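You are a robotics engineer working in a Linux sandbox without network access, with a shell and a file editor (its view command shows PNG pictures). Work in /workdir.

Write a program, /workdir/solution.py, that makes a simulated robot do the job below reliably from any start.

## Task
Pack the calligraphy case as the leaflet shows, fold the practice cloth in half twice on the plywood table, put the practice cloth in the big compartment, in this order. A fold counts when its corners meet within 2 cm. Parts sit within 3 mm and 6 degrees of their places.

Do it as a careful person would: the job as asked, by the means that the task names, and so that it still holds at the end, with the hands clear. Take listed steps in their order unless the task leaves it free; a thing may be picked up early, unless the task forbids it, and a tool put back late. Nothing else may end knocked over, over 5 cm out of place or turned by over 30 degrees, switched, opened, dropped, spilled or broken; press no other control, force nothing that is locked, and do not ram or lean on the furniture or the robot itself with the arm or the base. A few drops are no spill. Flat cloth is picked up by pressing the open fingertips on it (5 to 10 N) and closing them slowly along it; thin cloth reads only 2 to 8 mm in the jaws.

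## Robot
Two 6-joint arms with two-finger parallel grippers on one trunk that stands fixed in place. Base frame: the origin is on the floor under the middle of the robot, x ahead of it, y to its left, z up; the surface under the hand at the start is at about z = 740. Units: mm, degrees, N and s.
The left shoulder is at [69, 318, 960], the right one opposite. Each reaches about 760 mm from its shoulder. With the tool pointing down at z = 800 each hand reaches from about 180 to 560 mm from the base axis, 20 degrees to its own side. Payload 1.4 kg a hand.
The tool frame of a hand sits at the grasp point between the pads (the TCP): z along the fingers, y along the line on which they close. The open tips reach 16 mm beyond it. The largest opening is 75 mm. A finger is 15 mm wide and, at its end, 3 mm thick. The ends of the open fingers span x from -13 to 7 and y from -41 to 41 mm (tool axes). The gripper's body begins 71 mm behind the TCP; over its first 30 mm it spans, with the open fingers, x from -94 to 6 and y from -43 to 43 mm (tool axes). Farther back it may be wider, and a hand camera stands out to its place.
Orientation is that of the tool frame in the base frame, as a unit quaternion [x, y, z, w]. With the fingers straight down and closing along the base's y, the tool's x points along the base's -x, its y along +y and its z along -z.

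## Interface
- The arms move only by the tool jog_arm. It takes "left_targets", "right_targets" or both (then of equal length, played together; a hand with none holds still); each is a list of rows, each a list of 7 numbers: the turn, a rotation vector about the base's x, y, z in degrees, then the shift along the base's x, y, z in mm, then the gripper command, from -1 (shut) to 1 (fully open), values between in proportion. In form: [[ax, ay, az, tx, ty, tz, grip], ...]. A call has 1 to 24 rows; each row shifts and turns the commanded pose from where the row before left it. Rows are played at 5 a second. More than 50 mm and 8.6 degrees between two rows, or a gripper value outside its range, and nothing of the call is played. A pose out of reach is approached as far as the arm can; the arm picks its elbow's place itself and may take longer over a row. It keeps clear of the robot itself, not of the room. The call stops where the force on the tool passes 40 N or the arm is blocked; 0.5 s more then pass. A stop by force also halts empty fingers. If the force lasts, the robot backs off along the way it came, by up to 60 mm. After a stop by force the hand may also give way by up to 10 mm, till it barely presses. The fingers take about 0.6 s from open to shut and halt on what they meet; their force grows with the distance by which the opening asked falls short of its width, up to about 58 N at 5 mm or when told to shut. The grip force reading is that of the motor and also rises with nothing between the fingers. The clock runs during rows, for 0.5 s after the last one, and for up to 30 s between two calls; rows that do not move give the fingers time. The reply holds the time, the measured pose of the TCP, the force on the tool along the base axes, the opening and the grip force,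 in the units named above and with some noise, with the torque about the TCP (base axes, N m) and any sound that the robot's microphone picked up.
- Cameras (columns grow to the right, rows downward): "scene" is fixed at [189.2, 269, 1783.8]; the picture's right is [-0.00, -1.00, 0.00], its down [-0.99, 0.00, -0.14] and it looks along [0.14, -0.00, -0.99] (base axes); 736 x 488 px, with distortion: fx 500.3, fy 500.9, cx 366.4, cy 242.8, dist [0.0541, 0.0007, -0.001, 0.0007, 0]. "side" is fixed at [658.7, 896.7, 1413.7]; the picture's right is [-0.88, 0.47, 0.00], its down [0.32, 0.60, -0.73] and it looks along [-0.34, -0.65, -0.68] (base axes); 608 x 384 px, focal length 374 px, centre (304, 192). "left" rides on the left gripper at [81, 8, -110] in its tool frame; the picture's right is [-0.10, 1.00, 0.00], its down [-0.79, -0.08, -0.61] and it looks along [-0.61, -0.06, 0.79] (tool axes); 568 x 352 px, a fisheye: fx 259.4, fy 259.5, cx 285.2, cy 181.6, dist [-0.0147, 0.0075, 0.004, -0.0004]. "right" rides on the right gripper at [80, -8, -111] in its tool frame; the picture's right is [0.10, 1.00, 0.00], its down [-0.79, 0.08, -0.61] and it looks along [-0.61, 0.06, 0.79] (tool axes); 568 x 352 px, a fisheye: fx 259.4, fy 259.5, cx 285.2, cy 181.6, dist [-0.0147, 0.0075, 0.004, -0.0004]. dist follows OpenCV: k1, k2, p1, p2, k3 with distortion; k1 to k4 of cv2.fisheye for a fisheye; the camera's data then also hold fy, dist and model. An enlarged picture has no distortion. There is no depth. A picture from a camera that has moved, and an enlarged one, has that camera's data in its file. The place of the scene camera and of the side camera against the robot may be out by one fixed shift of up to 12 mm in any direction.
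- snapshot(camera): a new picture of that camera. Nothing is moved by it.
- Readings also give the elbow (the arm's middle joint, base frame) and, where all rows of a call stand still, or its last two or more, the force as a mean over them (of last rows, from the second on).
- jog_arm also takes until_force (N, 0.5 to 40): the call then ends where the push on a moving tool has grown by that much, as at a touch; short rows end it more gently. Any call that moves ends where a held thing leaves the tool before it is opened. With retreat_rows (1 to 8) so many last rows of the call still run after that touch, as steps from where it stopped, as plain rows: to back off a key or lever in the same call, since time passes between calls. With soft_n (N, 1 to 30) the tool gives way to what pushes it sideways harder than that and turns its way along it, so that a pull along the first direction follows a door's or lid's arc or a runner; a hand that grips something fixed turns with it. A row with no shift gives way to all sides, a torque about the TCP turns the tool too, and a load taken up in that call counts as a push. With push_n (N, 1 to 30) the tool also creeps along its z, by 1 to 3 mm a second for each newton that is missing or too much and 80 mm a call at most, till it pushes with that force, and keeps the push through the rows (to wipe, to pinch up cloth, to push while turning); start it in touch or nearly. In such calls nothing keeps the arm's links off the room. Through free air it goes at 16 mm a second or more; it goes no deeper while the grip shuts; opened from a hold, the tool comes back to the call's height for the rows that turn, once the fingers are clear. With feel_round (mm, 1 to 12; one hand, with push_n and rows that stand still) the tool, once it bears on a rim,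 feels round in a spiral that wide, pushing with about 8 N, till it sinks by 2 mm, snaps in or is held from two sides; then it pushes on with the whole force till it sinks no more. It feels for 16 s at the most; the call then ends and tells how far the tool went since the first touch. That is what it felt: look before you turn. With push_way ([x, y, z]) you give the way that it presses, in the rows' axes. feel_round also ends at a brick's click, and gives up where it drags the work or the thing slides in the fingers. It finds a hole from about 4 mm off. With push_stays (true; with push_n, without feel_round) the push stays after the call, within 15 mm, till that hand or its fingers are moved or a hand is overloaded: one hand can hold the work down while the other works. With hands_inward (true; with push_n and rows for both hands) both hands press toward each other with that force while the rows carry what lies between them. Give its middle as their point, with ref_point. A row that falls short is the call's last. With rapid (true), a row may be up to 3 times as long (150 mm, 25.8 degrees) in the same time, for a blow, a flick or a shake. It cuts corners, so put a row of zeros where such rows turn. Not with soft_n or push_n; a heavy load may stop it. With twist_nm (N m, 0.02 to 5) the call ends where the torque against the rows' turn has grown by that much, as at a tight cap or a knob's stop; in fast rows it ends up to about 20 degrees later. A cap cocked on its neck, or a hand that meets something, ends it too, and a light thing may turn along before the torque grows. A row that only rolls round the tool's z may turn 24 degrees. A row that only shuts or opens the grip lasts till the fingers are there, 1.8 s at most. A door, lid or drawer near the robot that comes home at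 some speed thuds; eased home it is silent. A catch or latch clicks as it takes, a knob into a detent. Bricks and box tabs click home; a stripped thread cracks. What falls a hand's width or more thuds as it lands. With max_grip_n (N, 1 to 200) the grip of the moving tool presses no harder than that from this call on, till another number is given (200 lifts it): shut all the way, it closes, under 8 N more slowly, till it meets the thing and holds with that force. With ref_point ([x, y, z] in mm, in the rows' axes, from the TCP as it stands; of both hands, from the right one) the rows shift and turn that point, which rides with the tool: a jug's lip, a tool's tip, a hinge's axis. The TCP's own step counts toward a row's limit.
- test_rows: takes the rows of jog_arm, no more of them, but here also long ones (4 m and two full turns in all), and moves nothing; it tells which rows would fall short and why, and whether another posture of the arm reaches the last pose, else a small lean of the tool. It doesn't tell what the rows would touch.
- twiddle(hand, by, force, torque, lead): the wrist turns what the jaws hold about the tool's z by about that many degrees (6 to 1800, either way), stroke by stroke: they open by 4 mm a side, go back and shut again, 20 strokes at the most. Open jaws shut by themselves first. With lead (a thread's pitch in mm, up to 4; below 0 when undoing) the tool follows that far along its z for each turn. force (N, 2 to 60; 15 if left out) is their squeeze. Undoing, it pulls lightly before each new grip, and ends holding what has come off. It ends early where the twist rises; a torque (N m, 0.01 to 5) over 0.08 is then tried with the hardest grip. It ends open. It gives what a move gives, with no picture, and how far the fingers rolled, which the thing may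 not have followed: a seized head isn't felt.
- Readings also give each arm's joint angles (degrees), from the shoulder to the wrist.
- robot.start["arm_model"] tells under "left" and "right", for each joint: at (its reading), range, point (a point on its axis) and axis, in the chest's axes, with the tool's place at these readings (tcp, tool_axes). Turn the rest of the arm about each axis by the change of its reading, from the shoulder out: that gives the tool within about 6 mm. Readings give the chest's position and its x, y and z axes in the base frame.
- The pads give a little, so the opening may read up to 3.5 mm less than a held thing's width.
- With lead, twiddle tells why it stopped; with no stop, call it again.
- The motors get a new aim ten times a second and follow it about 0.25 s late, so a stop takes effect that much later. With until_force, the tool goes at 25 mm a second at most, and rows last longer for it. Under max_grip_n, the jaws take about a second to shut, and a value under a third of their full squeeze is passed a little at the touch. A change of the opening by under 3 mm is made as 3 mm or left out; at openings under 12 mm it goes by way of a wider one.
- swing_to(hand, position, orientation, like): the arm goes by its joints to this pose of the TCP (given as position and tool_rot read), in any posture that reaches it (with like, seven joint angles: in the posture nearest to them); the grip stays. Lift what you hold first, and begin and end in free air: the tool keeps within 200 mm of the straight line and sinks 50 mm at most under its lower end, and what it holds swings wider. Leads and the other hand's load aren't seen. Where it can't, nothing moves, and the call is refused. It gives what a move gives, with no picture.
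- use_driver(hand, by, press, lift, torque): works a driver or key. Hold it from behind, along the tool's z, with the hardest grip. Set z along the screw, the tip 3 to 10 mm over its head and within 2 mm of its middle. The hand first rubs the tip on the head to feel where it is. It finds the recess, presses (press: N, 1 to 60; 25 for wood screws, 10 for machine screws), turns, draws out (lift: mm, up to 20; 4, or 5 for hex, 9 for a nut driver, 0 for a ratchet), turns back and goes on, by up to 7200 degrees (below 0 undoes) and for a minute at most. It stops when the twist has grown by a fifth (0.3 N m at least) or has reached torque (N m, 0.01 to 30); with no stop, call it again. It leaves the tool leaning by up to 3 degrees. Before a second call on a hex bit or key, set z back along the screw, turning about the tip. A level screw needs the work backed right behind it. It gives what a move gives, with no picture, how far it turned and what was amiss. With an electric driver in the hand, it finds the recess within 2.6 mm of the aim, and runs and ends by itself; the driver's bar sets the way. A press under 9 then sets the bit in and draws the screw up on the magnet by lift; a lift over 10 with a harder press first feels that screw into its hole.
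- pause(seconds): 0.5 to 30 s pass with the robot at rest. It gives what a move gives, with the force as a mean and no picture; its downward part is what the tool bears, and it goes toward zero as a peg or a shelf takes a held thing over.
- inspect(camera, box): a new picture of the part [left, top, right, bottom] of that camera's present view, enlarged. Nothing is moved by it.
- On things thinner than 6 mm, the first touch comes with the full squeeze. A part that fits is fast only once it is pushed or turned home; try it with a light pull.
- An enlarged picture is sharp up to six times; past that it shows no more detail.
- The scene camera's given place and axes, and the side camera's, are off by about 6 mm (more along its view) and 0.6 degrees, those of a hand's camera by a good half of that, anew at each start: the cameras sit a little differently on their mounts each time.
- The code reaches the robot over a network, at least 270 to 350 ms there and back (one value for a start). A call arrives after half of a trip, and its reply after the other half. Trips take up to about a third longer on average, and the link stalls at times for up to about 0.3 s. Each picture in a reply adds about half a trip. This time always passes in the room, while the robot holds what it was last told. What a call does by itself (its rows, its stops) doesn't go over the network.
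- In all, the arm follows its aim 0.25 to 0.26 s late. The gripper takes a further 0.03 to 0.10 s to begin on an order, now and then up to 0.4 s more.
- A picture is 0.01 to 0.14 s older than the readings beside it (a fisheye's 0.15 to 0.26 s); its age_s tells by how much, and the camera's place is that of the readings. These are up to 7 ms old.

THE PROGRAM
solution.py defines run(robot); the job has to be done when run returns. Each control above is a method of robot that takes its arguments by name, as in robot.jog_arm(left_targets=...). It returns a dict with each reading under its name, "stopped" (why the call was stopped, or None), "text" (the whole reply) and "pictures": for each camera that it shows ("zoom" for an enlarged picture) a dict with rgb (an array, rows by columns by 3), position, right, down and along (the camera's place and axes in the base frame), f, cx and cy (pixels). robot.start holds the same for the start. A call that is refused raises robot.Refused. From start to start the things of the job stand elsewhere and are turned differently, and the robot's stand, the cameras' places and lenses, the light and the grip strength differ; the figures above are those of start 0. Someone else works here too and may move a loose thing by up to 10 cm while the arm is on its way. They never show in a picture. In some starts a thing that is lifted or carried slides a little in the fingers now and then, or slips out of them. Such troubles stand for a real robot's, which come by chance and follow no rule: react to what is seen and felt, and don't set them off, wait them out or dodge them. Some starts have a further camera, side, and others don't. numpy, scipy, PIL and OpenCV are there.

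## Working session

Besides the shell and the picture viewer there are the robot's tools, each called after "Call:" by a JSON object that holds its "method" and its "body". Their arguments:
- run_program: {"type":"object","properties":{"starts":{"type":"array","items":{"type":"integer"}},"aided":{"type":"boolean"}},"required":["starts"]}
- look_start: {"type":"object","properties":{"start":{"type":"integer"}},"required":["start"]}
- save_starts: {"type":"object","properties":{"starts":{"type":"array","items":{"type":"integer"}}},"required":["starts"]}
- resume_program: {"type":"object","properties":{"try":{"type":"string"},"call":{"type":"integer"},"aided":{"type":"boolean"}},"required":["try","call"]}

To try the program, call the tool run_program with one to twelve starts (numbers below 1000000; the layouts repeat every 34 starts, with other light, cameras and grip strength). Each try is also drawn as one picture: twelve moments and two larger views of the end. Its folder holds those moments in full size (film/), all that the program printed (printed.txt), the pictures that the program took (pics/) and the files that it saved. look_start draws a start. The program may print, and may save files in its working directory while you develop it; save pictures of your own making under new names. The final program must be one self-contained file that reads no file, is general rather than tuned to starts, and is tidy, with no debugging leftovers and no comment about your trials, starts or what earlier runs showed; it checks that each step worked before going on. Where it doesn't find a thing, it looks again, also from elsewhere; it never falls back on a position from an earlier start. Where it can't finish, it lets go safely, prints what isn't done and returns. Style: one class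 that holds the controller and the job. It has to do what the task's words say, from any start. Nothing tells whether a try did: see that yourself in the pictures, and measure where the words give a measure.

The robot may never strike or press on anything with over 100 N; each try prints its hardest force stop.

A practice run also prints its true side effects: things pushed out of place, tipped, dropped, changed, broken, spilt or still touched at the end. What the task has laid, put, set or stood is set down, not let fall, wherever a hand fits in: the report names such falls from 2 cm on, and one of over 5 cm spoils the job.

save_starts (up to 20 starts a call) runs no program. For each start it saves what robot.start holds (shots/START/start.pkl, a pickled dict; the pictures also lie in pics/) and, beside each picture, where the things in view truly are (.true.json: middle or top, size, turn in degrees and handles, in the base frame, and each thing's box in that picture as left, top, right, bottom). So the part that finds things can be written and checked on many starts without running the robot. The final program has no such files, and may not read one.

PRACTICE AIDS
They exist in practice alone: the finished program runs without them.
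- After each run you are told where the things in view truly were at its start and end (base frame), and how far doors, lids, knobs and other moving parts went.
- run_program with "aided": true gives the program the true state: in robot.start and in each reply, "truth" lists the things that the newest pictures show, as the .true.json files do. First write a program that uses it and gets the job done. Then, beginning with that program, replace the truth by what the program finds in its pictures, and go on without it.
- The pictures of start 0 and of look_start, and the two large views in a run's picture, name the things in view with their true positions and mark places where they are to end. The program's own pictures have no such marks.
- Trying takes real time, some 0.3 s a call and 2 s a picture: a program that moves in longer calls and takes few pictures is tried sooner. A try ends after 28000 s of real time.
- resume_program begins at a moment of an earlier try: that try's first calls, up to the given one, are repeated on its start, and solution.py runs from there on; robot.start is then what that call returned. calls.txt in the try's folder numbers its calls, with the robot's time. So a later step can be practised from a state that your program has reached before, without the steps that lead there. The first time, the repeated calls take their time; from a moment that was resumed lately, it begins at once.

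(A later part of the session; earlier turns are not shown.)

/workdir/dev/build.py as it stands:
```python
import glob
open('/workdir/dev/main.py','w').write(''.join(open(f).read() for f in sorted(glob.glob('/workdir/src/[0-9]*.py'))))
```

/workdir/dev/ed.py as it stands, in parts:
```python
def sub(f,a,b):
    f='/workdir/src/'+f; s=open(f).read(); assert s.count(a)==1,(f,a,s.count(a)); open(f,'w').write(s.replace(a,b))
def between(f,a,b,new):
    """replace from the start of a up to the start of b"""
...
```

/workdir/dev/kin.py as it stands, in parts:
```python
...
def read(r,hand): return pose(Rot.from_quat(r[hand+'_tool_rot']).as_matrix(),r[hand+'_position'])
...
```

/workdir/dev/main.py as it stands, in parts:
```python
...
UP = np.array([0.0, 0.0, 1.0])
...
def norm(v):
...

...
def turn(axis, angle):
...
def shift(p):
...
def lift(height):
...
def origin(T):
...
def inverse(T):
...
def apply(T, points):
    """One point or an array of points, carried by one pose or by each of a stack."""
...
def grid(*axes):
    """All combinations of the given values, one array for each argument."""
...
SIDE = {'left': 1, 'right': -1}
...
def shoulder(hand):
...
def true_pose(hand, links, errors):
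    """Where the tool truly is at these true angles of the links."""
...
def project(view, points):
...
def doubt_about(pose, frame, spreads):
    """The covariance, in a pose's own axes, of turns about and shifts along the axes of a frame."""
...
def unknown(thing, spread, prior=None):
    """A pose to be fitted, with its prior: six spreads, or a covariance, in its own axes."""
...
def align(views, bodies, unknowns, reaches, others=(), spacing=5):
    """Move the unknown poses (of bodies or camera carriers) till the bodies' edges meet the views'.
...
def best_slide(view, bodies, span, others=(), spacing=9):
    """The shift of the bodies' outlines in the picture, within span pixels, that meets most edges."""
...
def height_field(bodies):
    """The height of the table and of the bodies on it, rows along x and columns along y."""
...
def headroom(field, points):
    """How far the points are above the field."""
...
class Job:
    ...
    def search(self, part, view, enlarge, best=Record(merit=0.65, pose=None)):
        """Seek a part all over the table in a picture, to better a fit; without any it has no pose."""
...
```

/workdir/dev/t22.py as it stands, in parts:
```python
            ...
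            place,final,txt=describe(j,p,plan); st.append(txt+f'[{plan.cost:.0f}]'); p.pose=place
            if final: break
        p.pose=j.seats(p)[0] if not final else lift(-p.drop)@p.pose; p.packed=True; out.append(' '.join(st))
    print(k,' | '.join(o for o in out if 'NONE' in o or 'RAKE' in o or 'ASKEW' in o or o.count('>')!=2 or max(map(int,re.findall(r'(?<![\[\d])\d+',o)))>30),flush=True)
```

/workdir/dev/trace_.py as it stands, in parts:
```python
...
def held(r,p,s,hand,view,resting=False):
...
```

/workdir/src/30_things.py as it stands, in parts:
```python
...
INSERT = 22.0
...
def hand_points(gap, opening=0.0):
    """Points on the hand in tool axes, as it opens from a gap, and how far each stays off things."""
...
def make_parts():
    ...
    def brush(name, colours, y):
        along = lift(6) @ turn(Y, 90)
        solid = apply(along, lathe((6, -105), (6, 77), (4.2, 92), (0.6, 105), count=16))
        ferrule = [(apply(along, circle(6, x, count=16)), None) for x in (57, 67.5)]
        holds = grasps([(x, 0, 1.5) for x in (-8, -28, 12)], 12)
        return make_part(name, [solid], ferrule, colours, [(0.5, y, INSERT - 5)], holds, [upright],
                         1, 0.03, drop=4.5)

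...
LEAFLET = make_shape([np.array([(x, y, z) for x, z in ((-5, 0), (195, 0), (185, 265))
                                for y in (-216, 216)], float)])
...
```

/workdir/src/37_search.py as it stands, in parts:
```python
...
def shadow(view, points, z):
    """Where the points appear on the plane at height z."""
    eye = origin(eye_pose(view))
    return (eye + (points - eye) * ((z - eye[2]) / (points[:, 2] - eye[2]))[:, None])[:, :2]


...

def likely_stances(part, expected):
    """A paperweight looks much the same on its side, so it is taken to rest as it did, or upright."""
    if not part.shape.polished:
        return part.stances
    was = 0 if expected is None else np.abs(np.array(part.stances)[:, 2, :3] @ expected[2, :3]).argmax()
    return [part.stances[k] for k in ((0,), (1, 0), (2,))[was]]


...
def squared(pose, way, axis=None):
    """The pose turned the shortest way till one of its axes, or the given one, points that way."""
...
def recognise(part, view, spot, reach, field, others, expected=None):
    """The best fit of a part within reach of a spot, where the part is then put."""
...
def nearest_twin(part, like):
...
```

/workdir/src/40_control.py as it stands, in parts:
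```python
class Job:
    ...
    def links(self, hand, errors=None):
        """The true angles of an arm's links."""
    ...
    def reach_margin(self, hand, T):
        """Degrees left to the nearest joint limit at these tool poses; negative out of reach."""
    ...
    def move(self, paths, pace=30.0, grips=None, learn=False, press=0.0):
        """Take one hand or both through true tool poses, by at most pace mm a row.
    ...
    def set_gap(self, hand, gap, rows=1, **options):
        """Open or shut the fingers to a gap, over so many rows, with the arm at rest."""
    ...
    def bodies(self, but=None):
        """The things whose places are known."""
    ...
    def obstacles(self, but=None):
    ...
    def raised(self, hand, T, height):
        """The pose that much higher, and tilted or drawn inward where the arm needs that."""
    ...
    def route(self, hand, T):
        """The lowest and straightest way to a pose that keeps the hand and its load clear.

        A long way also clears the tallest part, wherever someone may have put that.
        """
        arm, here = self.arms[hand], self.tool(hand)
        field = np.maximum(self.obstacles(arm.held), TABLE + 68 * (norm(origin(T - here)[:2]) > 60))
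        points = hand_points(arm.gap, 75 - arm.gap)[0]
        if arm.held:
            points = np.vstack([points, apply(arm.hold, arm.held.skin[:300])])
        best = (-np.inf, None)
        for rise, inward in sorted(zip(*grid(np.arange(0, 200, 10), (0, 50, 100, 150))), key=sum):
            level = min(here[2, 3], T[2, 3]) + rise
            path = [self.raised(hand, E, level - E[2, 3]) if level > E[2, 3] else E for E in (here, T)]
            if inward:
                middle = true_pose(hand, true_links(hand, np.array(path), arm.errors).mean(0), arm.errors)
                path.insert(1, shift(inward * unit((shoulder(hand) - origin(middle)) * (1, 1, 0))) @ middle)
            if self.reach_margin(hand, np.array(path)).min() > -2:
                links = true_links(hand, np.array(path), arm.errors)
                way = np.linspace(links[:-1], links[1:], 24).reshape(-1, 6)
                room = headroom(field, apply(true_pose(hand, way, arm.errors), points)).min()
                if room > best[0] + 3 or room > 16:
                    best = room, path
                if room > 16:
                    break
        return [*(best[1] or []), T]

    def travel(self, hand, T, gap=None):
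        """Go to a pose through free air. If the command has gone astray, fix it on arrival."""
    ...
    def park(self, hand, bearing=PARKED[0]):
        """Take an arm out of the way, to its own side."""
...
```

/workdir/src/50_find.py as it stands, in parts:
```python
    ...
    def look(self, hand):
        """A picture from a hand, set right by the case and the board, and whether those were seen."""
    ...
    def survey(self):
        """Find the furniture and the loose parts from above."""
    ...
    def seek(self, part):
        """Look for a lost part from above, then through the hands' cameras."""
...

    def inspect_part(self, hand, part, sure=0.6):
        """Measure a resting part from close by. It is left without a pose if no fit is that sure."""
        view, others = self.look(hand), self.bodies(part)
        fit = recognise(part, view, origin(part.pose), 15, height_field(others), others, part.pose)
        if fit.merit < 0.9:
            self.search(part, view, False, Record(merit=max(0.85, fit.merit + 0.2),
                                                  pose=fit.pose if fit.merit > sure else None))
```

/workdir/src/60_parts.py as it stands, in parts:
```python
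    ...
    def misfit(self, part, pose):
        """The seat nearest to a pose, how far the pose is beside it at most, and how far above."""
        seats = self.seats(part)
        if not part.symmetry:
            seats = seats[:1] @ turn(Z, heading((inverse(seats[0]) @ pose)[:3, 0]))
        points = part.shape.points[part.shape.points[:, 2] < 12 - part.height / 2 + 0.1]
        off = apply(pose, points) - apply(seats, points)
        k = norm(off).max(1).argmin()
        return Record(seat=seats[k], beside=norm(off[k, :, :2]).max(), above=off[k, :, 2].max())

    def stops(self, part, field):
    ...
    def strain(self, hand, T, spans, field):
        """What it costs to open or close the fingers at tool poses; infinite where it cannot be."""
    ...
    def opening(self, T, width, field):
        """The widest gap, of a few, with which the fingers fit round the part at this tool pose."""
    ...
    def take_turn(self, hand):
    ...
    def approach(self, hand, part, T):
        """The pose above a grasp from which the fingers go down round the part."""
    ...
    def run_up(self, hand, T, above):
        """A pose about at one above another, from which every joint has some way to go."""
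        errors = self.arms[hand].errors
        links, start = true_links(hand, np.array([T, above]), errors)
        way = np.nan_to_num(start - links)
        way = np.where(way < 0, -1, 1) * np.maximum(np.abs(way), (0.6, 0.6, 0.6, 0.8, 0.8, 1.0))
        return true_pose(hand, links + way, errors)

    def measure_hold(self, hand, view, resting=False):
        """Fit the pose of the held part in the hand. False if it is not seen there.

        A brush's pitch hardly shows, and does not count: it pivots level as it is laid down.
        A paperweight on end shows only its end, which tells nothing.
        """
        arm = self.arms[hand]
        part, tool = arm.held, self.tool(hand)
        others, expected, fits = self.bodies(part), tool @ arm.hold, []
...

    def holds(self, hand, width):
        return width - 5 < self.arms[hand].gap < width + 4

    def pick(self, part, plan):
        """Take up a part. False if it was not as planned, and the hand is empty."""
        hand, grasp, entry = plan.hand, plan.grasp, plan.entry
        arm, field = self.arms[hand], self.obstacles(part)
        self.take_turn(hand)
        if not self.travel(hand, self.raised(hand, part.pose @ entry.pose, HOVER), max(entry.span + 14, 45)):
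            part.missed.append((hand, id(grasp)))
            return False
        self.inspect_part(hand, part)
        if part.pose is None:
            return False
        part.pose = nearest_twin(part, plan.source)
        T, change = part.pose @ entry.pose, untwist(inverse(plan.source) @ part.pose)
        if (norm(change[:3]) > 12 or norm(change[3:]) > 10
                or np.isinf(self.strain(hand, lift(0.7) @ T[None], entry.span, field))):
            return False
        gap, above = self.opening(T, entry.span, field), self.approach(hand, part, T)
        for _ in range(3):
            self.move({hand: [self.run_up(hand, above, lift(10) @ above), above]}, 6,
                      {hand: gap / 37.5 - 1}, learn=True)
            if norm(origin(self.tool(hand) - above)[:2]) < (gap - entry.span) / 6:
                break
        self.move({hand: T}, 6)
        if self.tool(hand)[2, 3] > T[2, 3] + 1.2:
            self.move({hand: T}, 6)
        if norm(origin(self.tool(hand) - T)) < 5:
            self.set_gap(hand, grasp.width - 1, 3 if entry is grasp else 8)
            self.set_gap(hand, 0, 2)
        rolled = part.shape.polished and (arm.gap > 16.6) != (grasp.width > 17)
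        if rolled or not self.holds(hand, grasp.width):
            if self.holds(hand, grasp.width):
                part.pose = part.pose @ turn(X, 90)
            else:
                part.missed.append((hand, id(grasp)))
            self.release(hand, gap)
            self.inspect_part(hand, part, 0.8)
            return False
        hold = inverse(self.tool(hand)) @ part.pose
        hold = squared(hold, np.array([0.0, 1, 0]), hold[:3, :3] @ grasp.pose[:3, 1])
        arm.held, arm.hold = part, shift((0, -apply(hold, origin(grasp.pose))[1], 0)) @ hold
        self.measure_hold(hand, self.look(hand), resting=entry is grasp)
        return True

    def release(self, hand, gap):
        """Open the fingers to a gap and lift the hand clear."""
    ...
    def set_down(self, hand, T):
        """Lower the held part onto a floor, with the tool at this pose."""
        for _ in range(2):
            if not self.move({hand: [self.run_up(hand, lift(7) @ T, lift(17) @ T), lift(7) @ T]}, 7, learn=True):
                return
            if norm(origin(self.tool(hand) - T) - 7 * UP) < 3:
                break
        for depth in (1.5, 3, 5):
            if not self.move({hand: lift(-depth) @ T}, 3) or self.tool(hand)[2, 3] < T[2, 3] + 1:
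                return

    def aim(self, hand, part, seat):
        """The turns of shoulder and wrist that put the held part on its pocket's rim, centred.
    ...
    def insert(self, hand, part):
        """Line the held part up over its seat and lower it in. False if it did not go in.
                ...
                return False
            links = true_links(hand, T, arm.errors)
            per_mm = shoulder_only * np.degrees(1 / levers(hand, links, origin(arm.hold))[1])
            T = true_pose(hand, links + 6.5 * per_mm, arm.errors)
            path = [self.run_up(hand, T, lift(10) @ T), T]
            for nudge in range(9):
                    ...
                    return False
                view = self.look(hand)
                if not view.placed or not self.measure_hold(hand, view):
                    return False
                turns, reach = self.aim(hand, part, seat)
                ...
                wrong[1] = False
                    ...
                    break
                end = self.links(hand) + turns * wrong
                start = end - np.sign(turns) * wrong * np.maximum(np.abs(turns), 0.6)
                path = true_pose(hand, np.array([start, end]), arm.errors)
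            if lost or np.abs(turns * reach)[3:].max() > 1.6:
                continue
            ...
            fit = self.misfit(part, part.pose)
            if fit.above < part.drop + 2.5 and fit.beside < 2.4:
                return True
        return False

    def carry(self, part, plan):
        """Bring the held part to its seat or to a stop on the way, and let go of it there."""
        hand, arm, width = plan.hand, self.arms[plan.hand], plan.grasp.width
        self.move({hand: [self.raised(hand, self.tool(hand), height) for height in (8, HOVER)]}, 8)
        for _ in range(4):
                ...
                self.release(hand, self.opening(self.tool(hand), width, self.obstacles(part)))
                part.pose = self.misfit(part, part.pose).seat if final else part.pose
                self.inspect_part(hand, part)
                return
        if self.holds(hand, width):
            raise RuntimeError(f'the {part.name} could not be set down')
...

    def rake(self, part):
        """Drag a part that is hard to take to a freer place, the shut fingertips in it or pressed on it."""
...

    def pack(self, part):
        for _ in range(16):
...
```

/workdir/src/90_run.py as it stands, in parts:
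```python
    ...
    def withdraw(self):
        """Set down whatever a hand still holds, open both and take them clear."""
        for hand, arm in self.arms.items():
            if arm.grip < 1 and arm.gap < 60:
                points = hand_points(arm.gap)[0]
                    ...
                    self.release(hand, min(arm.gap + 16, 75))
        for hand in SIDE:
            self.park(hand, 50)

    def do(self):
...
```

View /workdir/view/a.png

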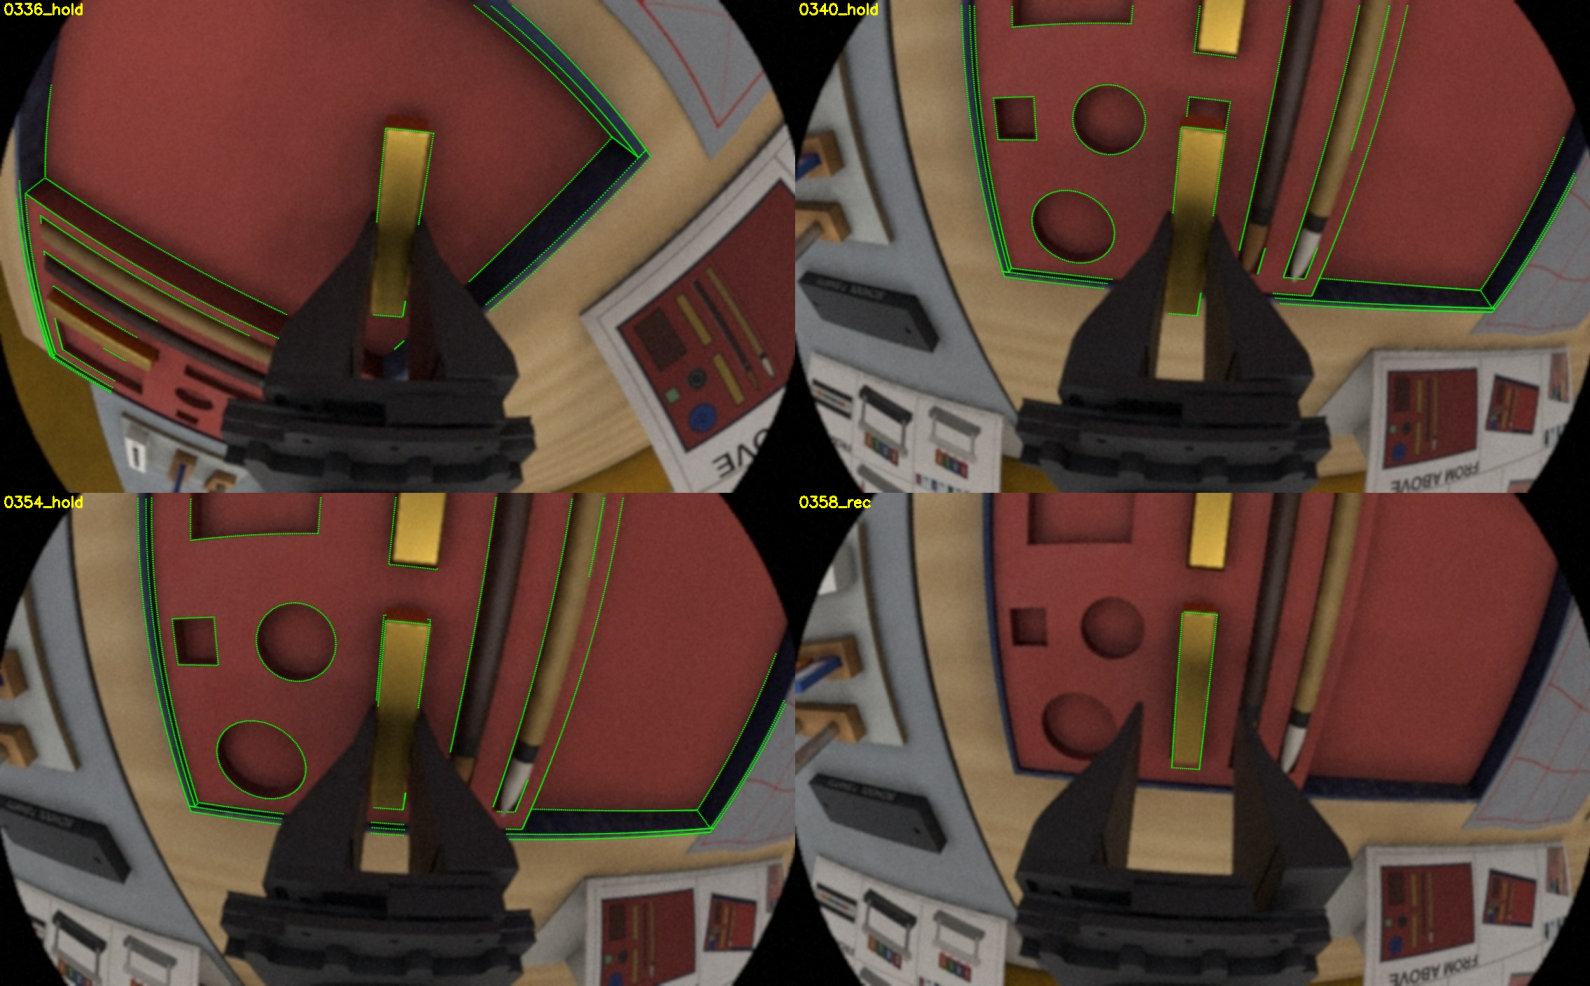

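```bash
cd /workdir; cat > dev/t140.py <<'E'
import glob,re,ast,sys,numpy as np
np.set_printoptions(precision=1,suppress=True,linewidth=200)
def arr(s): return np.array([float(v) for v in s.split()])
for run in sys.argv[1:]:
  for d in sorted(glob.glob(f'runs/{run}_start*')):
    prev=None; name=None; out=[]; n=0
    for l in open(d+'/log.txt'):
        l=re.sub(r'np.float64\(([^)]*)\)',r'\1',l)
        if 'PLAN' in l and 'none' not in l: name=re.search(r'PLAN (.*) (left|right) grasp',l)[1]; prev=None
        if ' hold ' in l and 'true' in l:
            try: tr=ast.literal_eval(l.split('true ')[1].split(' est ')[0])
            except Exception: continue
            if not tr: continue
            est=arr(re.search(r'est \[([^\]]*)\]',l)[1]); ch=arr(re.search(r'change \[([^\]]*)\]',l)[1]); t=min(tr,key=lambda t:np.linalg.norm(np.array(t[0])-est))
            err=est-np.array(t[0]); k=int(l[1:4])
            if prev is not None:
                n+=1; de=err-prev[0]
                if np.linalg.norm(ch[3:])>2.5 or np.linalg.norm(de)>3.5:
                    out.append(f'{k} {name[:8]} p{ch[1]:.0f} x{ch[3]:.0f} z{ch[5]:.0f} derr {de.round().astype(int).tolist()} tilt {prev[1]}>{t[2]}'.replace(', ',','))
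            prev=err,t[2]
    print(d[-3:],n,' | '.join(out[:14]))
E
python dev/t140.py 059
```

```text
272 13 165 paperwei p0 x0 z0 derr [-1,-4,-2] tilt 90>89
273 57 124 brown br p-0 x-1 z4 derr [0,0,-4] tilt 90>90 | 130 brown br p0 x-1 z-4 derr [0,0,4] tilt 89>90 | 132 brown br p0 x0 z-4 derr [0,0,4] tilt 90>88 | 134 brown br p0 x0 z-3 derr [0,-1,3] tilt 88>88 | 140 brown br p0 x1 z-4 derr [-1,0,4] tilt 88>90 | 142 brown br p0 x-1 z-3 derr [0,1,4] tilt 90>89 | 172 brown br p0 x-0 z-6 derr [0,0,6] tilt 91>89 | 194 brown br p0 x1 z-5 derr [0,0,5] tilt 89>90 | 228 brown br p0 x1 z-4 derr [-1,-1,4] tilt 89>89 | 282 paperwei p-8 x-2 z8 derr [-7,-4,-5] tilt 0>8
279 110 61 beige br p0 x0 z-0 derr [-7,0,-1] tilt 90>91 | 104 brown br p-0 x0 z0 derr [-7,0,-1] tilt 90>91 | 149 paperwei p-1 x0 z0 derr [-7,-5,-1] tilt 12>1 | 204 paperwei p-0 x0 z0 derr [-8,-3,-2] tilt 0>1 | 322 paste po p-0 x0 z-0 derr [-6,2,0] tilt 0>1 | 371 ink ston p0 x-0 z0 derr [-5,-1,-1] tilt 0>1 | 432 pot cove p0 x0 z-0 derr [-6,1,-2] tilt 0>1 | 490 stone co p-0 x0 z0 derr [-6,0,-1] tilt 0>3 | 524 stone co p-10 x0 z4 derr [-1,0,-5] tilt 6>3 | 560 seal p1 x-0 z-0 derr [-5,-1,-1] tilt 0>2 | 580 seal p0 x0 z0 derr [-4,0,0] tilt 0>2 | 605 ink bott p0 x0 z-0 derr [-7,1,0] tilt 0>1
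280 98 147 paperwei p0 x-0 z-0 derr [-2,9,-1] tilt 0>2 | 239 paperwei p0 x0 z0 derr [3,-1,2] tilt 90>89 | 295 paperwei p-3 x-2 z5 derr [2,1,-5] tilt 0>1 | 572 stone co p-7 x-3 z7 derr [4,1,-8] tilt 6>4 | 619 seal p0 x0 z0 derr [0,0,4] tilt 0>1
287 228 97 beige br p-0 x0 z0 derr [4,-2,-2] tilt 90>90 | 163 paperwei p0 x-0 z-0 derr [3,-3,0] tilt 12>1 | 213 paperwei p-1 x0 z0 derr [3,-3,-1] tilt 10>1
288 9 60 beige br p-0 x-0 z-0 derr [3,-1,0] tilt 90>89 | 83 beige br p-0 x0 z0 derr [2,-2,-2] tilt 90>90
290 107 124 brown br p0 x0 z-5 derr [0,-1,4] tilt 91>89 | 130 brown br p0 x0 z-3 derr [0,-1,3] tilt 88>88 | 138 brown br p0 x1 z-3 derr [-2,0,3] tilt 89>89 | 142 brown br p0 x1 z-3 derr [0,0,3] tilt 88>88 | 199 paperwei p-7 x-4 z5 derr [2,-1,-8] tilt 18>2 | 534 stone co p-1 x-1 z3 derr [-1,-2,-3] tilt 11>1 | 556 stone co p-2 x-3 z9 derr [2,-1,-10] tilt 0>1
293 22 58 beige br p0 x0 z-0 derr [4,-1,-1] tilt 90>90 | 107 beige br p-0 x-1 z0 derr [1,3,1] tilt 90>93 | 154 brown br p-0 x0 z0 derr [4,0,-2] tilt 90>90 | 176 brown br p0 x4 z-3 derr [-4,-1,3] tilt 90>89
298 66 57 beige br p0 x0 z-0 derr [5,-2,-1] tilt 90>90 | 102 brown br p-0 x-0 z0 derr [5,-1,-1] tilt 90>90 | 125 brown br p0 x1 z-5 derr [-2,-1,5] tilt 90>89 | 140 brown br p0 x-0 z-5 derr [0,1,6] tilt 90>89 | 142 brown br p0 x2 z8 derr [-2,0,-9] tilt 89>88 | 166 paperwei p-1 x-0 z-0 derr [5,-5,-2] tilt 9>0 | 221 paperwei p0 x-0 z0 derr [4,-1,-1] tilt 0>1 | 276 paste po p-0 x-0 z0 derr [4,-1,-1] tilt 16>0 | 328 ink ston p-0 x-0 z0 derr [4,-1,0] tilt 0>0 | 383 pot cove p-0 x-0 z-0 derr [5,-2,-2] tilt 0>0 | 441 pot cove p2 x-1 z5 derr [1,0,-5] tilt 0>5
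303 99 63 beige br p-0 x-0 z-0 derr [-4,0,-1] tilt 90>89 | 112 brown br p-0 x-0 z0 derr [-4,-1,-1] tilt 90>90 | 161 paperwei p-1 x0 z0 derr [-8,-3,-2] tilt 0>1 | 185 paperwei p-2 x-2 z3 derr [2,0,-3] tilt 2>3 | 213 paperwei p-3 x-3 z3 derr [-5,-1,-6] tilt 1>0 | 239 paperwei p-4 x-3 z6 derr [5,0,-6] tilt 4>5 | 270 paperwei p0 x0 z0 derr [0,3,-1] tilt 5>6 | 301 paperwei p-2 x-2 z3 derr [2,0,-3] tilt 3>3 | 307 paperwei p-3 x-2 z4 derr [2,0,-4] tilt 3>3 | 374 paperwei p-1 x-1 z2 derr [2,0,-2] tilt 2>4
304 122 187 paperwei p-2 x-2 z4 derr [3,0,-4] tilt 0>2 | 233 paperwei p0 x0 z0 derr [8,4,-2] tilt 12>5 | 340 paperwei p-4 x-3 z6 derr [3,0,-6] tilt 0>1 | 377 paste po p0 x0 z-0 derr [-1,-4,-2] tilt 0>1 | 645 seal p-4 x-1 z0 derr [1,-4,-3] tilt 90>14 | 667 seal p1 x-2 z3 derr [0,2,-3] tilt 90>0 | 719 seal p1 x-3 z3 derr [-1,1,-4] tilt 90>1 | 794 ink bott p1 x-1 z3 derr [0,1,-2] tilt 0>1
305 4 61 beige br p0 x0 z-0 derr [4,-1,-2] tilt 90>91 | 84 beige br p0 x-0 z-0 derr [4,-2,-3] tilt 90>90
```

```bash
cd /workdir; sed -n 95,293p src/20_vision.py
```

```text
def make_view(picture, carrier, mount=np.eye(4), white=None, blockers=()):
    """A picture from a camera that sits at mount on a carrier (anything with a pose).

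    The blockers are shapes that ride on the carrier and hide part of the picture.
    """
    smooth = cv2.GaussianBlur((picture['rgb'].astype(np.float32) / 255) ** 0.75, (0, 0), 0.7)
    return Record(picture=picture, image=smooth, carrier=carrier, mount=mount, white=white,
                  blockers=blockers)


def riders(view):
    return [Record(shape=shape, pose=view.carrier.pose) for shape in view.blockers]


def eye_pose(view):
    return view.carrier.pose @ view.mount


def pixels(lens, points):
    """The pixel indices of points given in the camera's axes."""
    x, y, z = np.moveaxis(points, -1, 0)
    k = lens.get('dist')
    if lens.get('model') == 'fisheye':
        r = np.hypot(x, y) + 1e-12
        t = np.arctan2(r, z)
        scale = t * np.polyval([*k[3::-1], 1], t * t) / r
        u, v = x * scale, y * scale
    else:
        u, v = x / np.maximum(z, 1), y / np.maximum(z, 1)
        if lens.get('model') == 'radial':
            r2 = u * u + v * v
            scale = np.polyval([k[4], k[1], k[0], 1], r2)
            u, v = (u * scale + 2 * k[2] * u * v + k[3] * (r2 + 2 * u * u),
                    v * scale + 2 * k[3] * u * v + k[2] * (r2 + 2 * v * v))
    f = lens['f']
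    return np.stack([f * u + lens['cx'], lens.get('fy', f) * v + lens['cy']], -1) - 0.5


def project(view, points):
    return pixels(view.picture, apply(inverse(eye_pose(view)), points))


def in_picture(view, uv, margin=3):
    lens = view.picture
    size = np.array(lens['rgb'].shape[1::-1])
    inside = ((uv > margin) & (uv < size - 1 - margin)).all(-1)
    if lens.get('model') == 'fisheye':
        inside &= norm(uv - (lens['cx'], lens['cy'])) < 1.08 * lens['f'] - margin
    return inside


def sample(image, uv):
    """The image at a two-dimensional array of pixel positions."""
    uv = uv.astype(np.float32)
    return cv2.remap(image, uv[..., 0], uv[..., 1], cv2.INTER_LINEAR,
                     borderMode=cv2.BORDER_REPLICATE)


def outline(view, body, spacing, others=()):
    """Points along the body's visible edges, spacing pixels apart, and their outward normals.

    The sides of a polished body mirror the ground, so only the edges of its top count.
    """
    shape, to_camera = body.shape, inverse(eye_pose(view)) @ body.pose
    eye = origin(inverse(to_camera))
    sight = unit(eye - shape.a)
    f1, f2 = (sight * shape.n1).sum(1), (sight * shape.n2).sum(1)
    rim = (f1 > 0) != (f2 > 0)
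    shown = rim | (shape.sharp & (f1 > 0.05) & (f2 > 0.05))
    if shape.polished:
        shown &= np.maximum(shape.n1 @ body.pose[2, :3], shape.n2 @ body.pose[2, :3]) > 0.5
    shown = np.flatnonzero(shown)
    along = shape.b - shape.a
    lengths = norm(along[shown]) * view.picture['f'] / norm(eye - (shape.a + along / 2)[shown])
    ends = np.cumsum(lengths)
    stations = np.arange(spacing / 2, lengths.sum(), spacing)
    k = np.searchsorted(ends, stations)
    edge = shown[k]
    points = shape.b[edge] - along[edge] * ((ends[k] - stations) / lengths[k])[:, None]
    seen = apply(to_camera, points)
    uv = pixels(view.picture, seen)
    keep = np.flatnonzero((seen[:, 2] > 20) & in_picture(view, uv))
    for other in [body, *riders(view), *(b for b in others if b is not body)]:
        keep = keep[~hidden(other, origin(eye_pose(view)), apply(body.pose, points[keep]))]
    edge = edge[keep]
    way = unit(along[edge]) * np.where(f1[edge] > 0, 0.1, -0.1)[:, None]
    ahead = pixels(view.picture, seen[keep] + way @ to_camera[:3, :3].T)
    return Record(points=points[keep], uv=uv[keep], rim=rim[edge], polarity=shape.polarity[edge],
                  normal=unit(ahead - uv[keep])[:, ::-1] * [-1, 1])


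def seek_edges(view, line, reach):
    """For each outline point: how far along its normal the likeliest edge lies, and its weight."""
    steps = np.arange(-reach - 1, reach + 1.01, 0.5)
    across = line.uv[:, None] + steps[:, None] * line.normal[:, None]
    tangent = line.normal[:, None, ::-1] * [1, -1]
    profile = sum(sample(view.image, across + k * tangent) for k in (-1.2, 0, 1.2)) / 3
    change = profile[:, 2:] - profile[:, :-2]
    slope = np.where(line.polarity[:, None] * change.sum(2) < 0, 0, norm(change))
    middle, steps = slope[:, 1:-1], steps[2:-2]
    peaks = (middle >= slope[:, :-2]) & (middle > slope[:, 2:]) & (middle > 0.006)
    merit = peaks * np.sqrt(middle) * np.exp(-(steps / reach) ** 2)
    row, k = np.arange(len(merit)), merit.argmax(1)
    before, peak, after = slope[row, k], slope[row, k + 1], slope[row, k + 2]
    offset = steps[k] + 0.25 * (before - after) / np.minimum(before - 2 * peak + after, -1e-9)
    weight = np.where(merit[row, k] > 0, np.minimum(1, peak / 0.03), 0)
    return np.where(weight > 0, offset, 0), weight


def doubt_about(pose, frame, spreads):
    """The covariance, in a pose's own axes, of turns about and shifts along the axes of a frame."""
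    T = inverse(pose) @ frame
    carry = np.kron(np.eye(2), T[:3, :3])
    carry[3:, :3] = np.radians(np.cross(origin(T), T[:3, :3].T).T)
    return carry @ np.diag(np.square(spreads)) @ carry.T


def unknown(thing, spread, prior=None):
    """A pose to be fitted, with its prior: six spreads, or a covariance, in its own axes."""
    spread = np.asarray(spread, float)
    covariance = np.diag(spread ** 2) if spread.ndim == 1 else spread
    return Record(thing=thing, prior=thing.pose if prior is None else prior,
                  weight=np.linalg.inv(covariance))


def align(views, bodies, unknowns, reaches, others=(), spacing=5):
    """Move the unknown poses (of bodies or camera carriers) till the bodies' edges meet the views'.

    Edges are sought within each of the reaches (pixels) in turn. Returns, for each body, how many
    outline points were in view and what share of them found its edge, and the information that
    the edges hold on the unknowns.
    """
    slots = {id(u.thing): slice(6 * k, 6 * k + 6) for k, u in enumerate(unknowns)}
    size = 6 * len(unknowns)
    information = np.zeros((size, size))
    for reach in reaches:
        found = []
        for view in views:
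            for number, body in enumerate(bodies):
                line = outline(view, body, spacing, [*bodies, *others])
                if not len(line.uv):
                    continue
                offset, weight = seek_edges(view, line, reach)
                world = apply(body.pose, line.points)
                slope = np.stack([((project(view, world + 0.05 * d) - line.uv) * line.normal).sum(1)
                                  for d in np.eye(3)], 1) / 0.05
                row = np.zeros((len(world), size))
                for thing, sign in ((body, 1), (view.carrier, -1)):
                    if id(thing) in slots:
                        own, lever = sign * slope @ thing.pose[:3, :3], apply(inverse(thing.pose), world)
                        row[:, slots[id(thing)]] = np.c_[np.radians(np.cross(lever, own)), own]
                leeway = np.maximum(1, body.shape.rounded * norm(slope))
                found.append((row, offset, weight, leeway, np.full(len(world), number)))
        if not found:
            return Record(count=np.zeros(len(bodies)), share=np.zeros(len(bodies)),
                          information=information)
        J, offset, weight, leeway, owner = map(np.concatenate, zip(*found))
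        prior, pull, step = np.zeros((size, size)), np.zeros(size), np.zeros(size)
        for u in unknowns:
            k = slots[id(u.thing)]
            prior[k, k], pull[k] = u.weight, u.weight @ untwist(inverse(u.thing.pose) @ u.prior)
        for narrowing in (2, 3, 4, 5):
            scale = max(0.7, reach / narrowing)
            trust = weight / (1 + ((offset - J @ step) / scale) ** 2) ** 2 * 0.3 / scale
            information = (J.T * trust) @ J
            step = np.linalg.solve(information + prior, (J.T * trust) @ offset + pull)
        for u in unknowns:
            u.thing.pose = u.thing.pose @ twist(step[slots[id(u.thing)]])
    met = np.minimum(1, 2 * weight) * (np.abs(offset - J @ step) < leeway)
    count = np.bincount(owner, minlength=len(bodies))
    return Record(count=count, share=np.bincount(owner, met, len(bodies)) / np.maximum(count, 1),
                  information=information)


def best_slide(view, bodies, span, others=(), spacing=9):
    """The shift of the bodies' outlines in the picture, within span pixels, that meets most edges."""
    lines = [outline(view, body, spacing, [*bodies, *others]) for body in bodies]
    uv, normal, polarity = (np.concatenate([getattr(line, key) for line in lines])
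                            for key in ('uv', 'normal', 'polarity'))
    if not len(uv):
        return np.zeros(2)
    steps = np.linspace(-span, span, 2 * int(span / 1.5) + 1)
    slides = np.stack(grid(steps, steps), 1)
    moved = uv + slides[:, None]
    change = sample(view.image, moved + 1.2 * normal) - sample(view.image, moved - 1.2 * normal)
    slope = np.where(polarity * change.sum(2) < 0, 0, norm(change))
    return slides[np.tanh(slope / 0.06).mean(1).argmax()]


def plan_view(view, low, high, z, cell):
    """The colours on the plane at height z, rows along x and columns along y; NaN where unseen."""
    xs, ys = np.arange(low[0], high[0], cell), np.arange(low[1], high[1], cell)
    points = np.stack(np.broadcast_arrays(xs[:, None], ys, z), -1)
    uv = project(view, points)
    colour = sample(view.picture['rgb'], uv).astype(np.float32) + 1
    return np.where(in_picture(view, uv, 0)[..., None], colour, np.nan)
```

```bash
cd /workdir; cat > dev/t141.py <<'E'
import glob,re,ast,sys,numpy as np
def arr(s): return np.array([float(v) for v in s.split()])
tot=0; fal=0
for d in sorted(glob.glob('runs/0*_start*')):
    prev=None; name=None; out=[]; n=0
    try: L=open(d+'/log.txt').readlines()
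    except Exception: continue
    for l in L:
        l=re.sub(r'np.float64\(([^)]*)\)',r'\1',l)
        m=re.search(r'PLAN (.*) (left|right) grasp',l)
        if m: name=m[1]; prev=None
        if ' hold ' in l and 'true' in l and ' est ' in l:
            try:
                tr=ast.literal_eval(l.split('true ')[1].split(' est ')[0]); est=arr(re.search(r'est \[([^\]]*)\]',l)[1]); ch=arr(re.search(r'change \[([^\]]*)\]',l)[1])
            except Exception: continue
            if not tr: continue
            t=min(tr,key=lambda t:np.linalg.norm(np.array(t[0])-est)); err=est-np.array(t[0]); k=int(l[1:4]); hand='left' if 'hold left' in l else 'right'
            if prev is not None:
                tot+=1; de=err-prev[0]; c=np.linalg.norm(ch[3:])
                if c>2.5:
                    if abs(np.linalg.norm(de)-c)>2 and np.linalg.norm(de)<c or c>9: out.append(f'{k} {hand[0]} {name[:8]} p{ch[1]:.0f} x{ch[3]:.0f} z{ch[5]:.0f} derr {de.round().astype(int).tolist()} tilt {prev[1]}>{t[2]}'.replace(', ',','))
                    else: fal+=1
                elif hand=='right' and np.linalg.norm(de)>4.5: out.append(f'{k} MISSED {name[:8]} derr {de.round().astype(int).tolist()} tilt {prev[1]}>{t[2]}'.replace(', ',','))
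            prev=err,t[2]
    if out: print(d[5:],' | '.join(out[:6]))
print(tot,fal)
E
python dev/t141.py | tail -40; grep -l -i "slip\|slid" runs/*/printed.txt | head; ls runs/059_start304
```

```text
015_start13 314 r brown br p8 x9 z1 derr [-14,0,-7] tilt 90>89
016_start13 459 r ink ston p-4 x-0 z8 derr [0,-2,0] tilt 0>3
018_start0 282 MISSED paperwei derr [1,5,1] tilt 13>8 | 410 r paperwei p-15 x-3 z-3 derr [1,0,2] tilt 3>23 | 744 MISSED paperwei derr [-4,3,0] tilt 0>3
048_start0 114 r paperwei p-13 x-9 z-4 derr [-1,-9,-3] tilt 90>91 | 149 r paperwei p-23 x-14 z-10 derr [9,-13,1] tilt 91>90 | 152 MISSED paperwei derr [-9,-1,-6] tilt 90>90
048_start15 83 MISSED seal derr [-4,2,2] tilt 90>0 | 104 MISSED seal derr [-4,1,2] tilt 1>0
048_start26 171 r stone co p-3 x-7 z8 derr [8,-2,-9] tilt 0>3 | 242 r stone co p-5 x-5 z8 derr [5,-1,-8] tilt 0>6 | 305 r stone co p14 x1 z9 derr [-1,-1,-8] tilt 0>13 | 383 r stone co p-5 x-4 z8 derr [5,0,-8] tilt 0>6 | 411 r stone co p-1 x-8 z8 derr [8,-2,-8] tilt 0>1
048_start8 94 r paperwei p-12 x-10 z-5 derr [0,-12,-2] tilt 90>90 | 167 r paperwei p-13 x-10 z-4 derr [1,-9,-3] tilt 90>89 | 234 r paperwei p-8 x-7 z-1 derr [-2,-4,-3] tilt 90>90
059_start287 97 MISSED beige br derr [4,-2,-2] tilt 90>90
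059_start290 556 r stone co p-2 x-3 z9 derr [2,-1,-10] tilt 0>1
059_start305 84 MISSED beige br derr [4,-2,-3] tilt 90>90
2858 108
calls.pkl
calls.txt
ck_104_p1.pkl
ck_150_p2.pkl
ck_208_p3.pkl
ck_358_p4.pkl
ck_433_p5.pkl
ck_484_p6.pkl
ck_564_p7.pkl
ck_61_p0.pkl
ck_628_p8.pkl
ck_752_p9.pkl
ck_811_packed.pkl
ck_863_stow.pkl
film
film.png
log.txt
ov
pics
printed.txt
solution.py
x00_cloth.png
x01_row.png
x02_row.png
x03_row.png
x04_row.png
x05_row.png
x06_row.png
x07_cloth.png
x08_cloth.png
x09_cloth.png
```

```bash
cd /workdir; cp -r src src_059; cat > dev/e200.py <<'E'
import sys; sys.path.insert(0,'/workdir/dev')
from ed import *
P='60_parts.py'
sub(P,'''        """The seat nearest to a pose, how far the pose is beside it at most, and how far above."""
        seats = self.seats(part)''','''        """The seat nearest to a pose, how far the pose is beside it at most, above it and along it."""
        seats = self.seats(part)''')
sub(P,'''        return Record(seat=seats[k], beside=norm(off[k, :, :2]).max(), above=off[k, :, 2].max())
''','''        return Record(seat=seats[k], beside=norm(off[k, :, :2]).max(), above=off[k, :, 2].max(),
                      along=abs((inverse(seats[k]) @ pose)[X, 3]))
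''')
sub(P,'''        return true_pose(hand, links + way, errors)
''','''        start = true_pose(hand, links + way, errors)
        return start if self.reach_margin(hand, start) > -1 else T

    def nudge(self, hand, turns):
        """A way by which the joints turn that far, each with some run-up."""
        end = self.links(hand) + turns
        start = end - np.sign(turns) * np.maximum(np.abs(turns), 0.6)
        return true_pose(hand, np.array([start, end]), self.arms[hand].errors)
''')
between(P,'    def measure_hold(','    def holds(','''    def measure_hold(self, hand, view, fresh=False, resting=False):
        """Fit the pose of the held part in the hand. False if it is not seen there.

        One picture hardly tells depth. So a part that rests keeps its height, and one that is no
        longer fresh in the hand can only have slipped up or down; a brush, only along itself.
        A brush's pitch does not count: it pivots level as it is laid down.
        """
        arm = self.arms[hand]
        part, tool = arm.held, self.tool(hand)
        others, expected, fits = self.bodies(part), tool @ arm.hold, []
        if hardly_seen(part, expected):
            return True
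        tips = squared(tool @ lift(10), UP, -tool[:3, Z])
        pitches = (0,) if part.drop or part.shape.polished else (0, 12, -12)
        across, down = fresh or part.drop, not (resting or part.drop)
        for spread, slips in ((0.5 + fresh, [(0, 0)]), (4, grid(pitches, (0, 1)))):
            spreads = [0.7 + 0.3 * fresh, 0.05 if part.drop else min(1 + 2 * spread, 12 - 6 * resting),
                       0.7 + 0.8 * fresh, spread if across else 0.15, 0.4 + 0.2 * fresh,
                       spread if down else 0.15 + 0.25 * fresh]
            for pitch, slide in np.reshape(slips, (2, -1)).T:
                part.pose = tips @ turn(Y, pitch) @ inverse(tips) @ expected
                prior = unknown(part, doubt_about(part.pose, tips, spreads), expected)
                if slide:
                    axis = tips[:3, X if across else Z]
                    way = project(view, origin(part.pose) + axis) - project(view, origin(part.pose))
                    slid = best_slide(view, [part], 24, others, 4) @ way / max(way @ way, 0.5)
                    part.pose = shift(slid * axis) @ part.pose
                fit = align([view], [part], [prior], [9, 6, 4, 3, 2] if spread > 2 else [5, 3, 2], others, 3)
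                fits.append(Record(edges=fit.share[0] - 0.08 * len(fits[:1]), pose=part.pose))
            if fits[0].edges > 0.8:
                break
        best = max(fits, key=lambda fit: fit.edges)
        part.pose = best.pose if best.edges > 0.4 else expected
        arm.hold = inverse(tool) @ part.pose
        return best.edges > 0.4

''')
between(P,'    def pick(','        hand, grasp, entry = plan.hand','''    def close_in(self, hand, T, above, gap, slack):
        """Line open fingers up within slack, and go down to a grasp. False if they are not there."""
        for _ in range(3):
            self.move({hand: [self.run_up(hand, above, lift(10) @ above), above]}, 6,
                      {hand: gap / 37.5 - 1}, learn=True)
            if norm(origin(self.tool(hand) - above)[:2]) < slack:
                break
        self.move({hand: T}, 6)
        if self.tool(hand)[2, 3] > T[2, 3] + 1.2:
            self.move({hand: T}, 6)
        return norm(origin(self.tool(hand) - T)) < 5

    def pick(self, part, plan):
        """Take up a part. False if it was not as planned, and the hand is empty."""
''')
between(P,'        gap, above = self.opening(T, entry.span','            self.set_gap(hand, grasp.width - 1','''        gap = self.opening(T, entry.span, field)
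        if self.close_in(hand, T, self.approach(hand, part, T), gap, (gap - entry.span) / 6):
''')
sub(P,'''        hold = inverse(self.tool(hand)) @ part.pose
        hold = squared(''','''        view = self.look(hand)
        hold = inverse(self.tool(hand)) @ part.pose
        hold = squared(''')
sub(P,"self.measure_hold(hand, self.look(hand), resting=entry is grasp)","self.measure_hold(hand, view, fresh=True, resting=entry is grasp)")
sub(P,'''        for _ in range(2):
            if not self.move({hand: [self.run_up(hand, lift(7) @ T, lift(17) @ T), lift(7) @ T]}, 7, learn=True):
                return
            if norm(origin(self.tool(hand) - T) - 7 * UP) < 3:
                break
''','''        near = self.raised(hand, T, 7)
        for _ in range(2):
            if not self.move({hand: [self.run_up(hand, near, lift(10) @ near), near]}, 7, learn=True):
                return
            if norm(origin(self.tool(hand) - near)) < 3:
                break
''')
sub(P,'''                end = self.links(hand) + turns * wrong
                start = end - np.sign(turns) * wrong * np.maximum(np.abs(turns), 0.6)
                path = true_pose(hand, np.array([start, end]), arm.errors)
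''','''                path = self.nudge(hand, turns * wrong)
''')
sub(P,"if fit.above < part.drop + 2.5 and fit.beside < 2.4:","if fit.above < max(part.drop + 2.5, 0.65 * part.depth) and fit.beside < 2.4:")
sub(P,'''    def carry(self, part, plan):
        """Bring the held part to its seat or to a stop on the way, and let go of it there."""
        hand, arm, width = plan.hand, self.arms[plan.hand], plan.grasp.width
''','''    def check_seat(self, hand, part):
        """Measure a part in its pocket from two sides, since one picture does not show its height."""
        first = self.inspect_part(hand, part)
        swing = np.degrees(80 / norm((origin(self.tool(hand)) - shoulder(hand))[:2]))
        aside = true_pose(hand, self.links(hand) + swing * np.eye(6)[0], self.arms[hand].errors)
        if part.pose is not None and self.travel(hand, self.raised(hand, aside, 20)):
            second = self.look(hand)
            if first.placed and second.placed:
                doubt = doubt_about(part.pose, shift(origin(part.pose)), [1.5, 1.5, 1.5, 2, 2, 1.5])
                align([first, second], [part], [unknown(part, doubt)], [8, 6, 4, 3, 2], self.bodies(part), 3)

    def slide(self, part):
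        """Draw a brush along its pocket, held by the upper half that stands out of it."""
        hand, arm, field = 'right', self.arms['right'], self.obstacles(part)
        seat = self.misfit(part, part.pose).seat
        part.pose = nearest_twin(part, seat)
        poses = lift(part.drop) @ seat @ np.array([grasp.pose for grasp in part.grasps])
        T = poses[self.strain(hand, poses, 12, field).argmin()]
        gap = self.opening(T, 12, field)
        self.take_turn(hand)
        self.travel(hand, self.raised(hand, T, 25), gap)
        if self.look(hand).placed and self.close_in(hand, lift(-0.5) @ T, lift(8) @ T, gap, 2):
            self.set_gap(hand, 11, 3)
            self.set_gap(hand, 0, 2)
        if self.holds(hand, 12) and self.look(hand).placed:
            arm.held, arm.hold = part, inverse(self.tool(hand)) @ part.pose
            for _ in range(5):
                turns, reach = self.aim(hand, part, lift(part.pose[2, 3] - seat[2, 3] - part.depth) @ seat)
                wrong = (np.abs(turns) * reach > 0.6) & np.isin(np.arange(6), (3, 4))
                if not wrong.any() or not self.move({hand: self.nudge(hand, turns * wrong)}, 5, learn=True):
                    break
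                self.look(hand)
        self.release(hand, gap)
        part.pose = shift(origin(part.pose - seat) * (1, 1, 0)) @ seat
        self.check_seat(hand, part)

    def carry(self, part, plan):
        """Bring the held part to its seat or to a stop on the way, and let go of it there.

        A part that lay badly in its pocket goes to a stop first, to be taken afresh.
        """
        hand, arm, width = plan.hand, self.arms[plan.hand], plan.grasp.width
        plan.to_go[plan.stops:] += 100 * (self.misfit(part, part.pose).beside < 15)
''')
sub(P,'''                part.pose = self.misfit(part, part.pose).seat if final else part.pose
                self.inspect_part(hand, part)
                return
''','''                if final:
                    part.pose = self.misfit(part, part.pose).seat
                    self.check_seat(hand, part)
                else:
                    self.inspect_part(hand, part)
                return
''')
s=open('/workdir/src/'+P).read(); s=s[:s.index('    def pack(')]+'''    def put_down(self, hand):
        """Lower whatever a hand holds onto what is under it, and let go."""
        arm = self.arms[hand]
        if arm.held or arm.grip < -0.9:
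            points = hand_points(arm.gap)[0]
            if arm.held:
                points = np.vstack([points, apply(arm.hold, arm.held.skin)])
            room = headroom(self.obstacles(arm.held), apply(self.tool(hand), points)).min()
            if room > 2:
                self.move({hand: self.raised(hand, self.tool(hand), 1 - room)}, 8)
            self.release(hand, min(arm.gap + 16, 75))

    def advance(self, part):
        """Take a part one step nearer to its seat."""
        plan = self.plan(part)
        if plan is None or len(part.missed) > 2:
            self.rake(part)
        elif self.pick(part, plan):
            part.missed = []
            self.carry(part, plan)

    def pack(self, part):
        troubles = slides = 0
        for _ in range(20):
            if part.pose is None:
                self.seek(part)
            fit = self.misfit(part, part.pose)
            part.packed = (fit.beside < 2.8 and fit.above < min(3.5, 0.55 * part.depth + 0.4 * slides)
                           and not (part.drop and fit.along > 1.5 + 0.2 * slides))
            if part.packed:
                return
            try:
                if part.drop and fit.beside < 4 + fit.along < 16 and slides < 5:
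                    slides += 1
                    self.slide(part)
                else:
                    self.advance(part)
            except RuntimeError:
                troubles += 1
                if troubles > 3:
                    raise
                for hand in SIDE:
                    self.put_down(hand)
                self.survey()
        raise RuntimeError(f'the {part.name} would not go into its place')
'''
open('/workdir/src/'+P,'w').write(s)
between('90_run.py','        for hand, arm in self.arms.items():\n            if arm.grip < 1','        for hand in SIDE:\n            self.park(hand, 50)','''        for hand in SIDE:
            self.put_down(hand)
''')
sub('30_things.py','[(0.5, y, INSERT - 5)]','[(-1.1, y, INSERT - 5)]')
F='50_find.py'
between(F,'    def inspect_part(','        view, others = self.look(hand)','''    def inspect_part(self, hand, part, sure=0.6):
        """Measure a resting part from close by, and give the picture.

        It is left without a pose if no fit is that sure.
        """
''')
s=open('/workdir/src/'+F).read(); s=s[:s.index('        view, others = self.look(hand)')]+'''        view, others, expected = self.look(hand), self.bodies(part), part.pose
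        fit = recognise(part, view, origin(part.pose), 15, height_field(others), others, expected)
        if fit.merit < 0.9 and hardly_seen(part, expected) and len(part.missed) < 2:
            part.pose = expected
        elif fit.merit < 0.9:
            self.search(part, view, False, Record(merit=max(0.85, fit.merit + 0.2),
                                                  pose=fit.pose if fit.merit > sure else None))
        return view
'''
open('/workdir/src/'+F,'w').write(s)
S='37_search.py'
sub(S,'''def likely_stances(''','''def hardly_seen(part, pose):
    """Whether this is a paperweight on end, of which only the small top shows."""
    return part.shape.polished and abs(pose[2, 0]) > 0.7


def likely_stances(''')
sub(S,"((z - eye[2]) / (points[:, 2] - eye[2]))[:, None]","((z - eye[2]) / np.minimum(points[:, 2] - eye[2], -15))[:, None]")
C='40_control.py'
sub(C,'''        A long way also clears the tallest part, wherever someone may have put that.
''','''        A long way also clears the tallest part, wherever someone may have put that. The light
        leaflet is given a wide berth.
''')
sub(C,'''        best = (-np.inf, None)
        for rise, inward''','''        leaflet = ConvexHull(apply(self.leaflet.pose, LEAFLET.points)).equations
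        best = (-np.inf, None)
        for rise, inward''')
sub(C,'''                room = headroom(field, apply(true_pose(hand, way, arm.errors), points)).min()
                if room > best[0] + 3 or room > 16:
                    best = room, path
                if room > 16:
                    break
''','''                placed = apply(true_pose(hand, way, arm.errors), points)
                berth = (placed @ leaflet[:, :3].T + leaflet[:, 3]).max(-1).min()
                room = min(headroom(field, placed).min(), 17) + min(berth, 45) / 3
                if room > best[0] + 2 or room > 31:
                    best = room, path
                if room > 31:
                    break
''')
E
cat dev/ed.py; python dev/e200.py && python dev/build.py && python -c "import sys; sys.path.insert(0,'dev'); import main"; grep -n "^X\|^Y\|^Z\|X, Y, Z\|^PARKED" src/*.py
```

```text
def sub(f,a,b):
    f='/workdir/src/'+f; s=open(f).read(); assert s.count(a)==1,(f,a,s.count(a)); open(f,'w').write(s.replace(a,b))
def between(f,a,b,new):
    """replace from the start of a up to the start of b"""
    f='/workdir/src/'+f; s=open(f).read(); assert s.count(a)==1,(f,a,s.count(a)); i=s.index(a); j=s.index(b,i+1) if b else len(s); open(f,'w').write(s[:i]+new+s[j:])
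src/10_geometry.py:21:X, Y, Z = 0, 1, 2
src/10_geometry.py:108:PARKED = np.array([75.0, 10, 0, -12, 0, 0])
```

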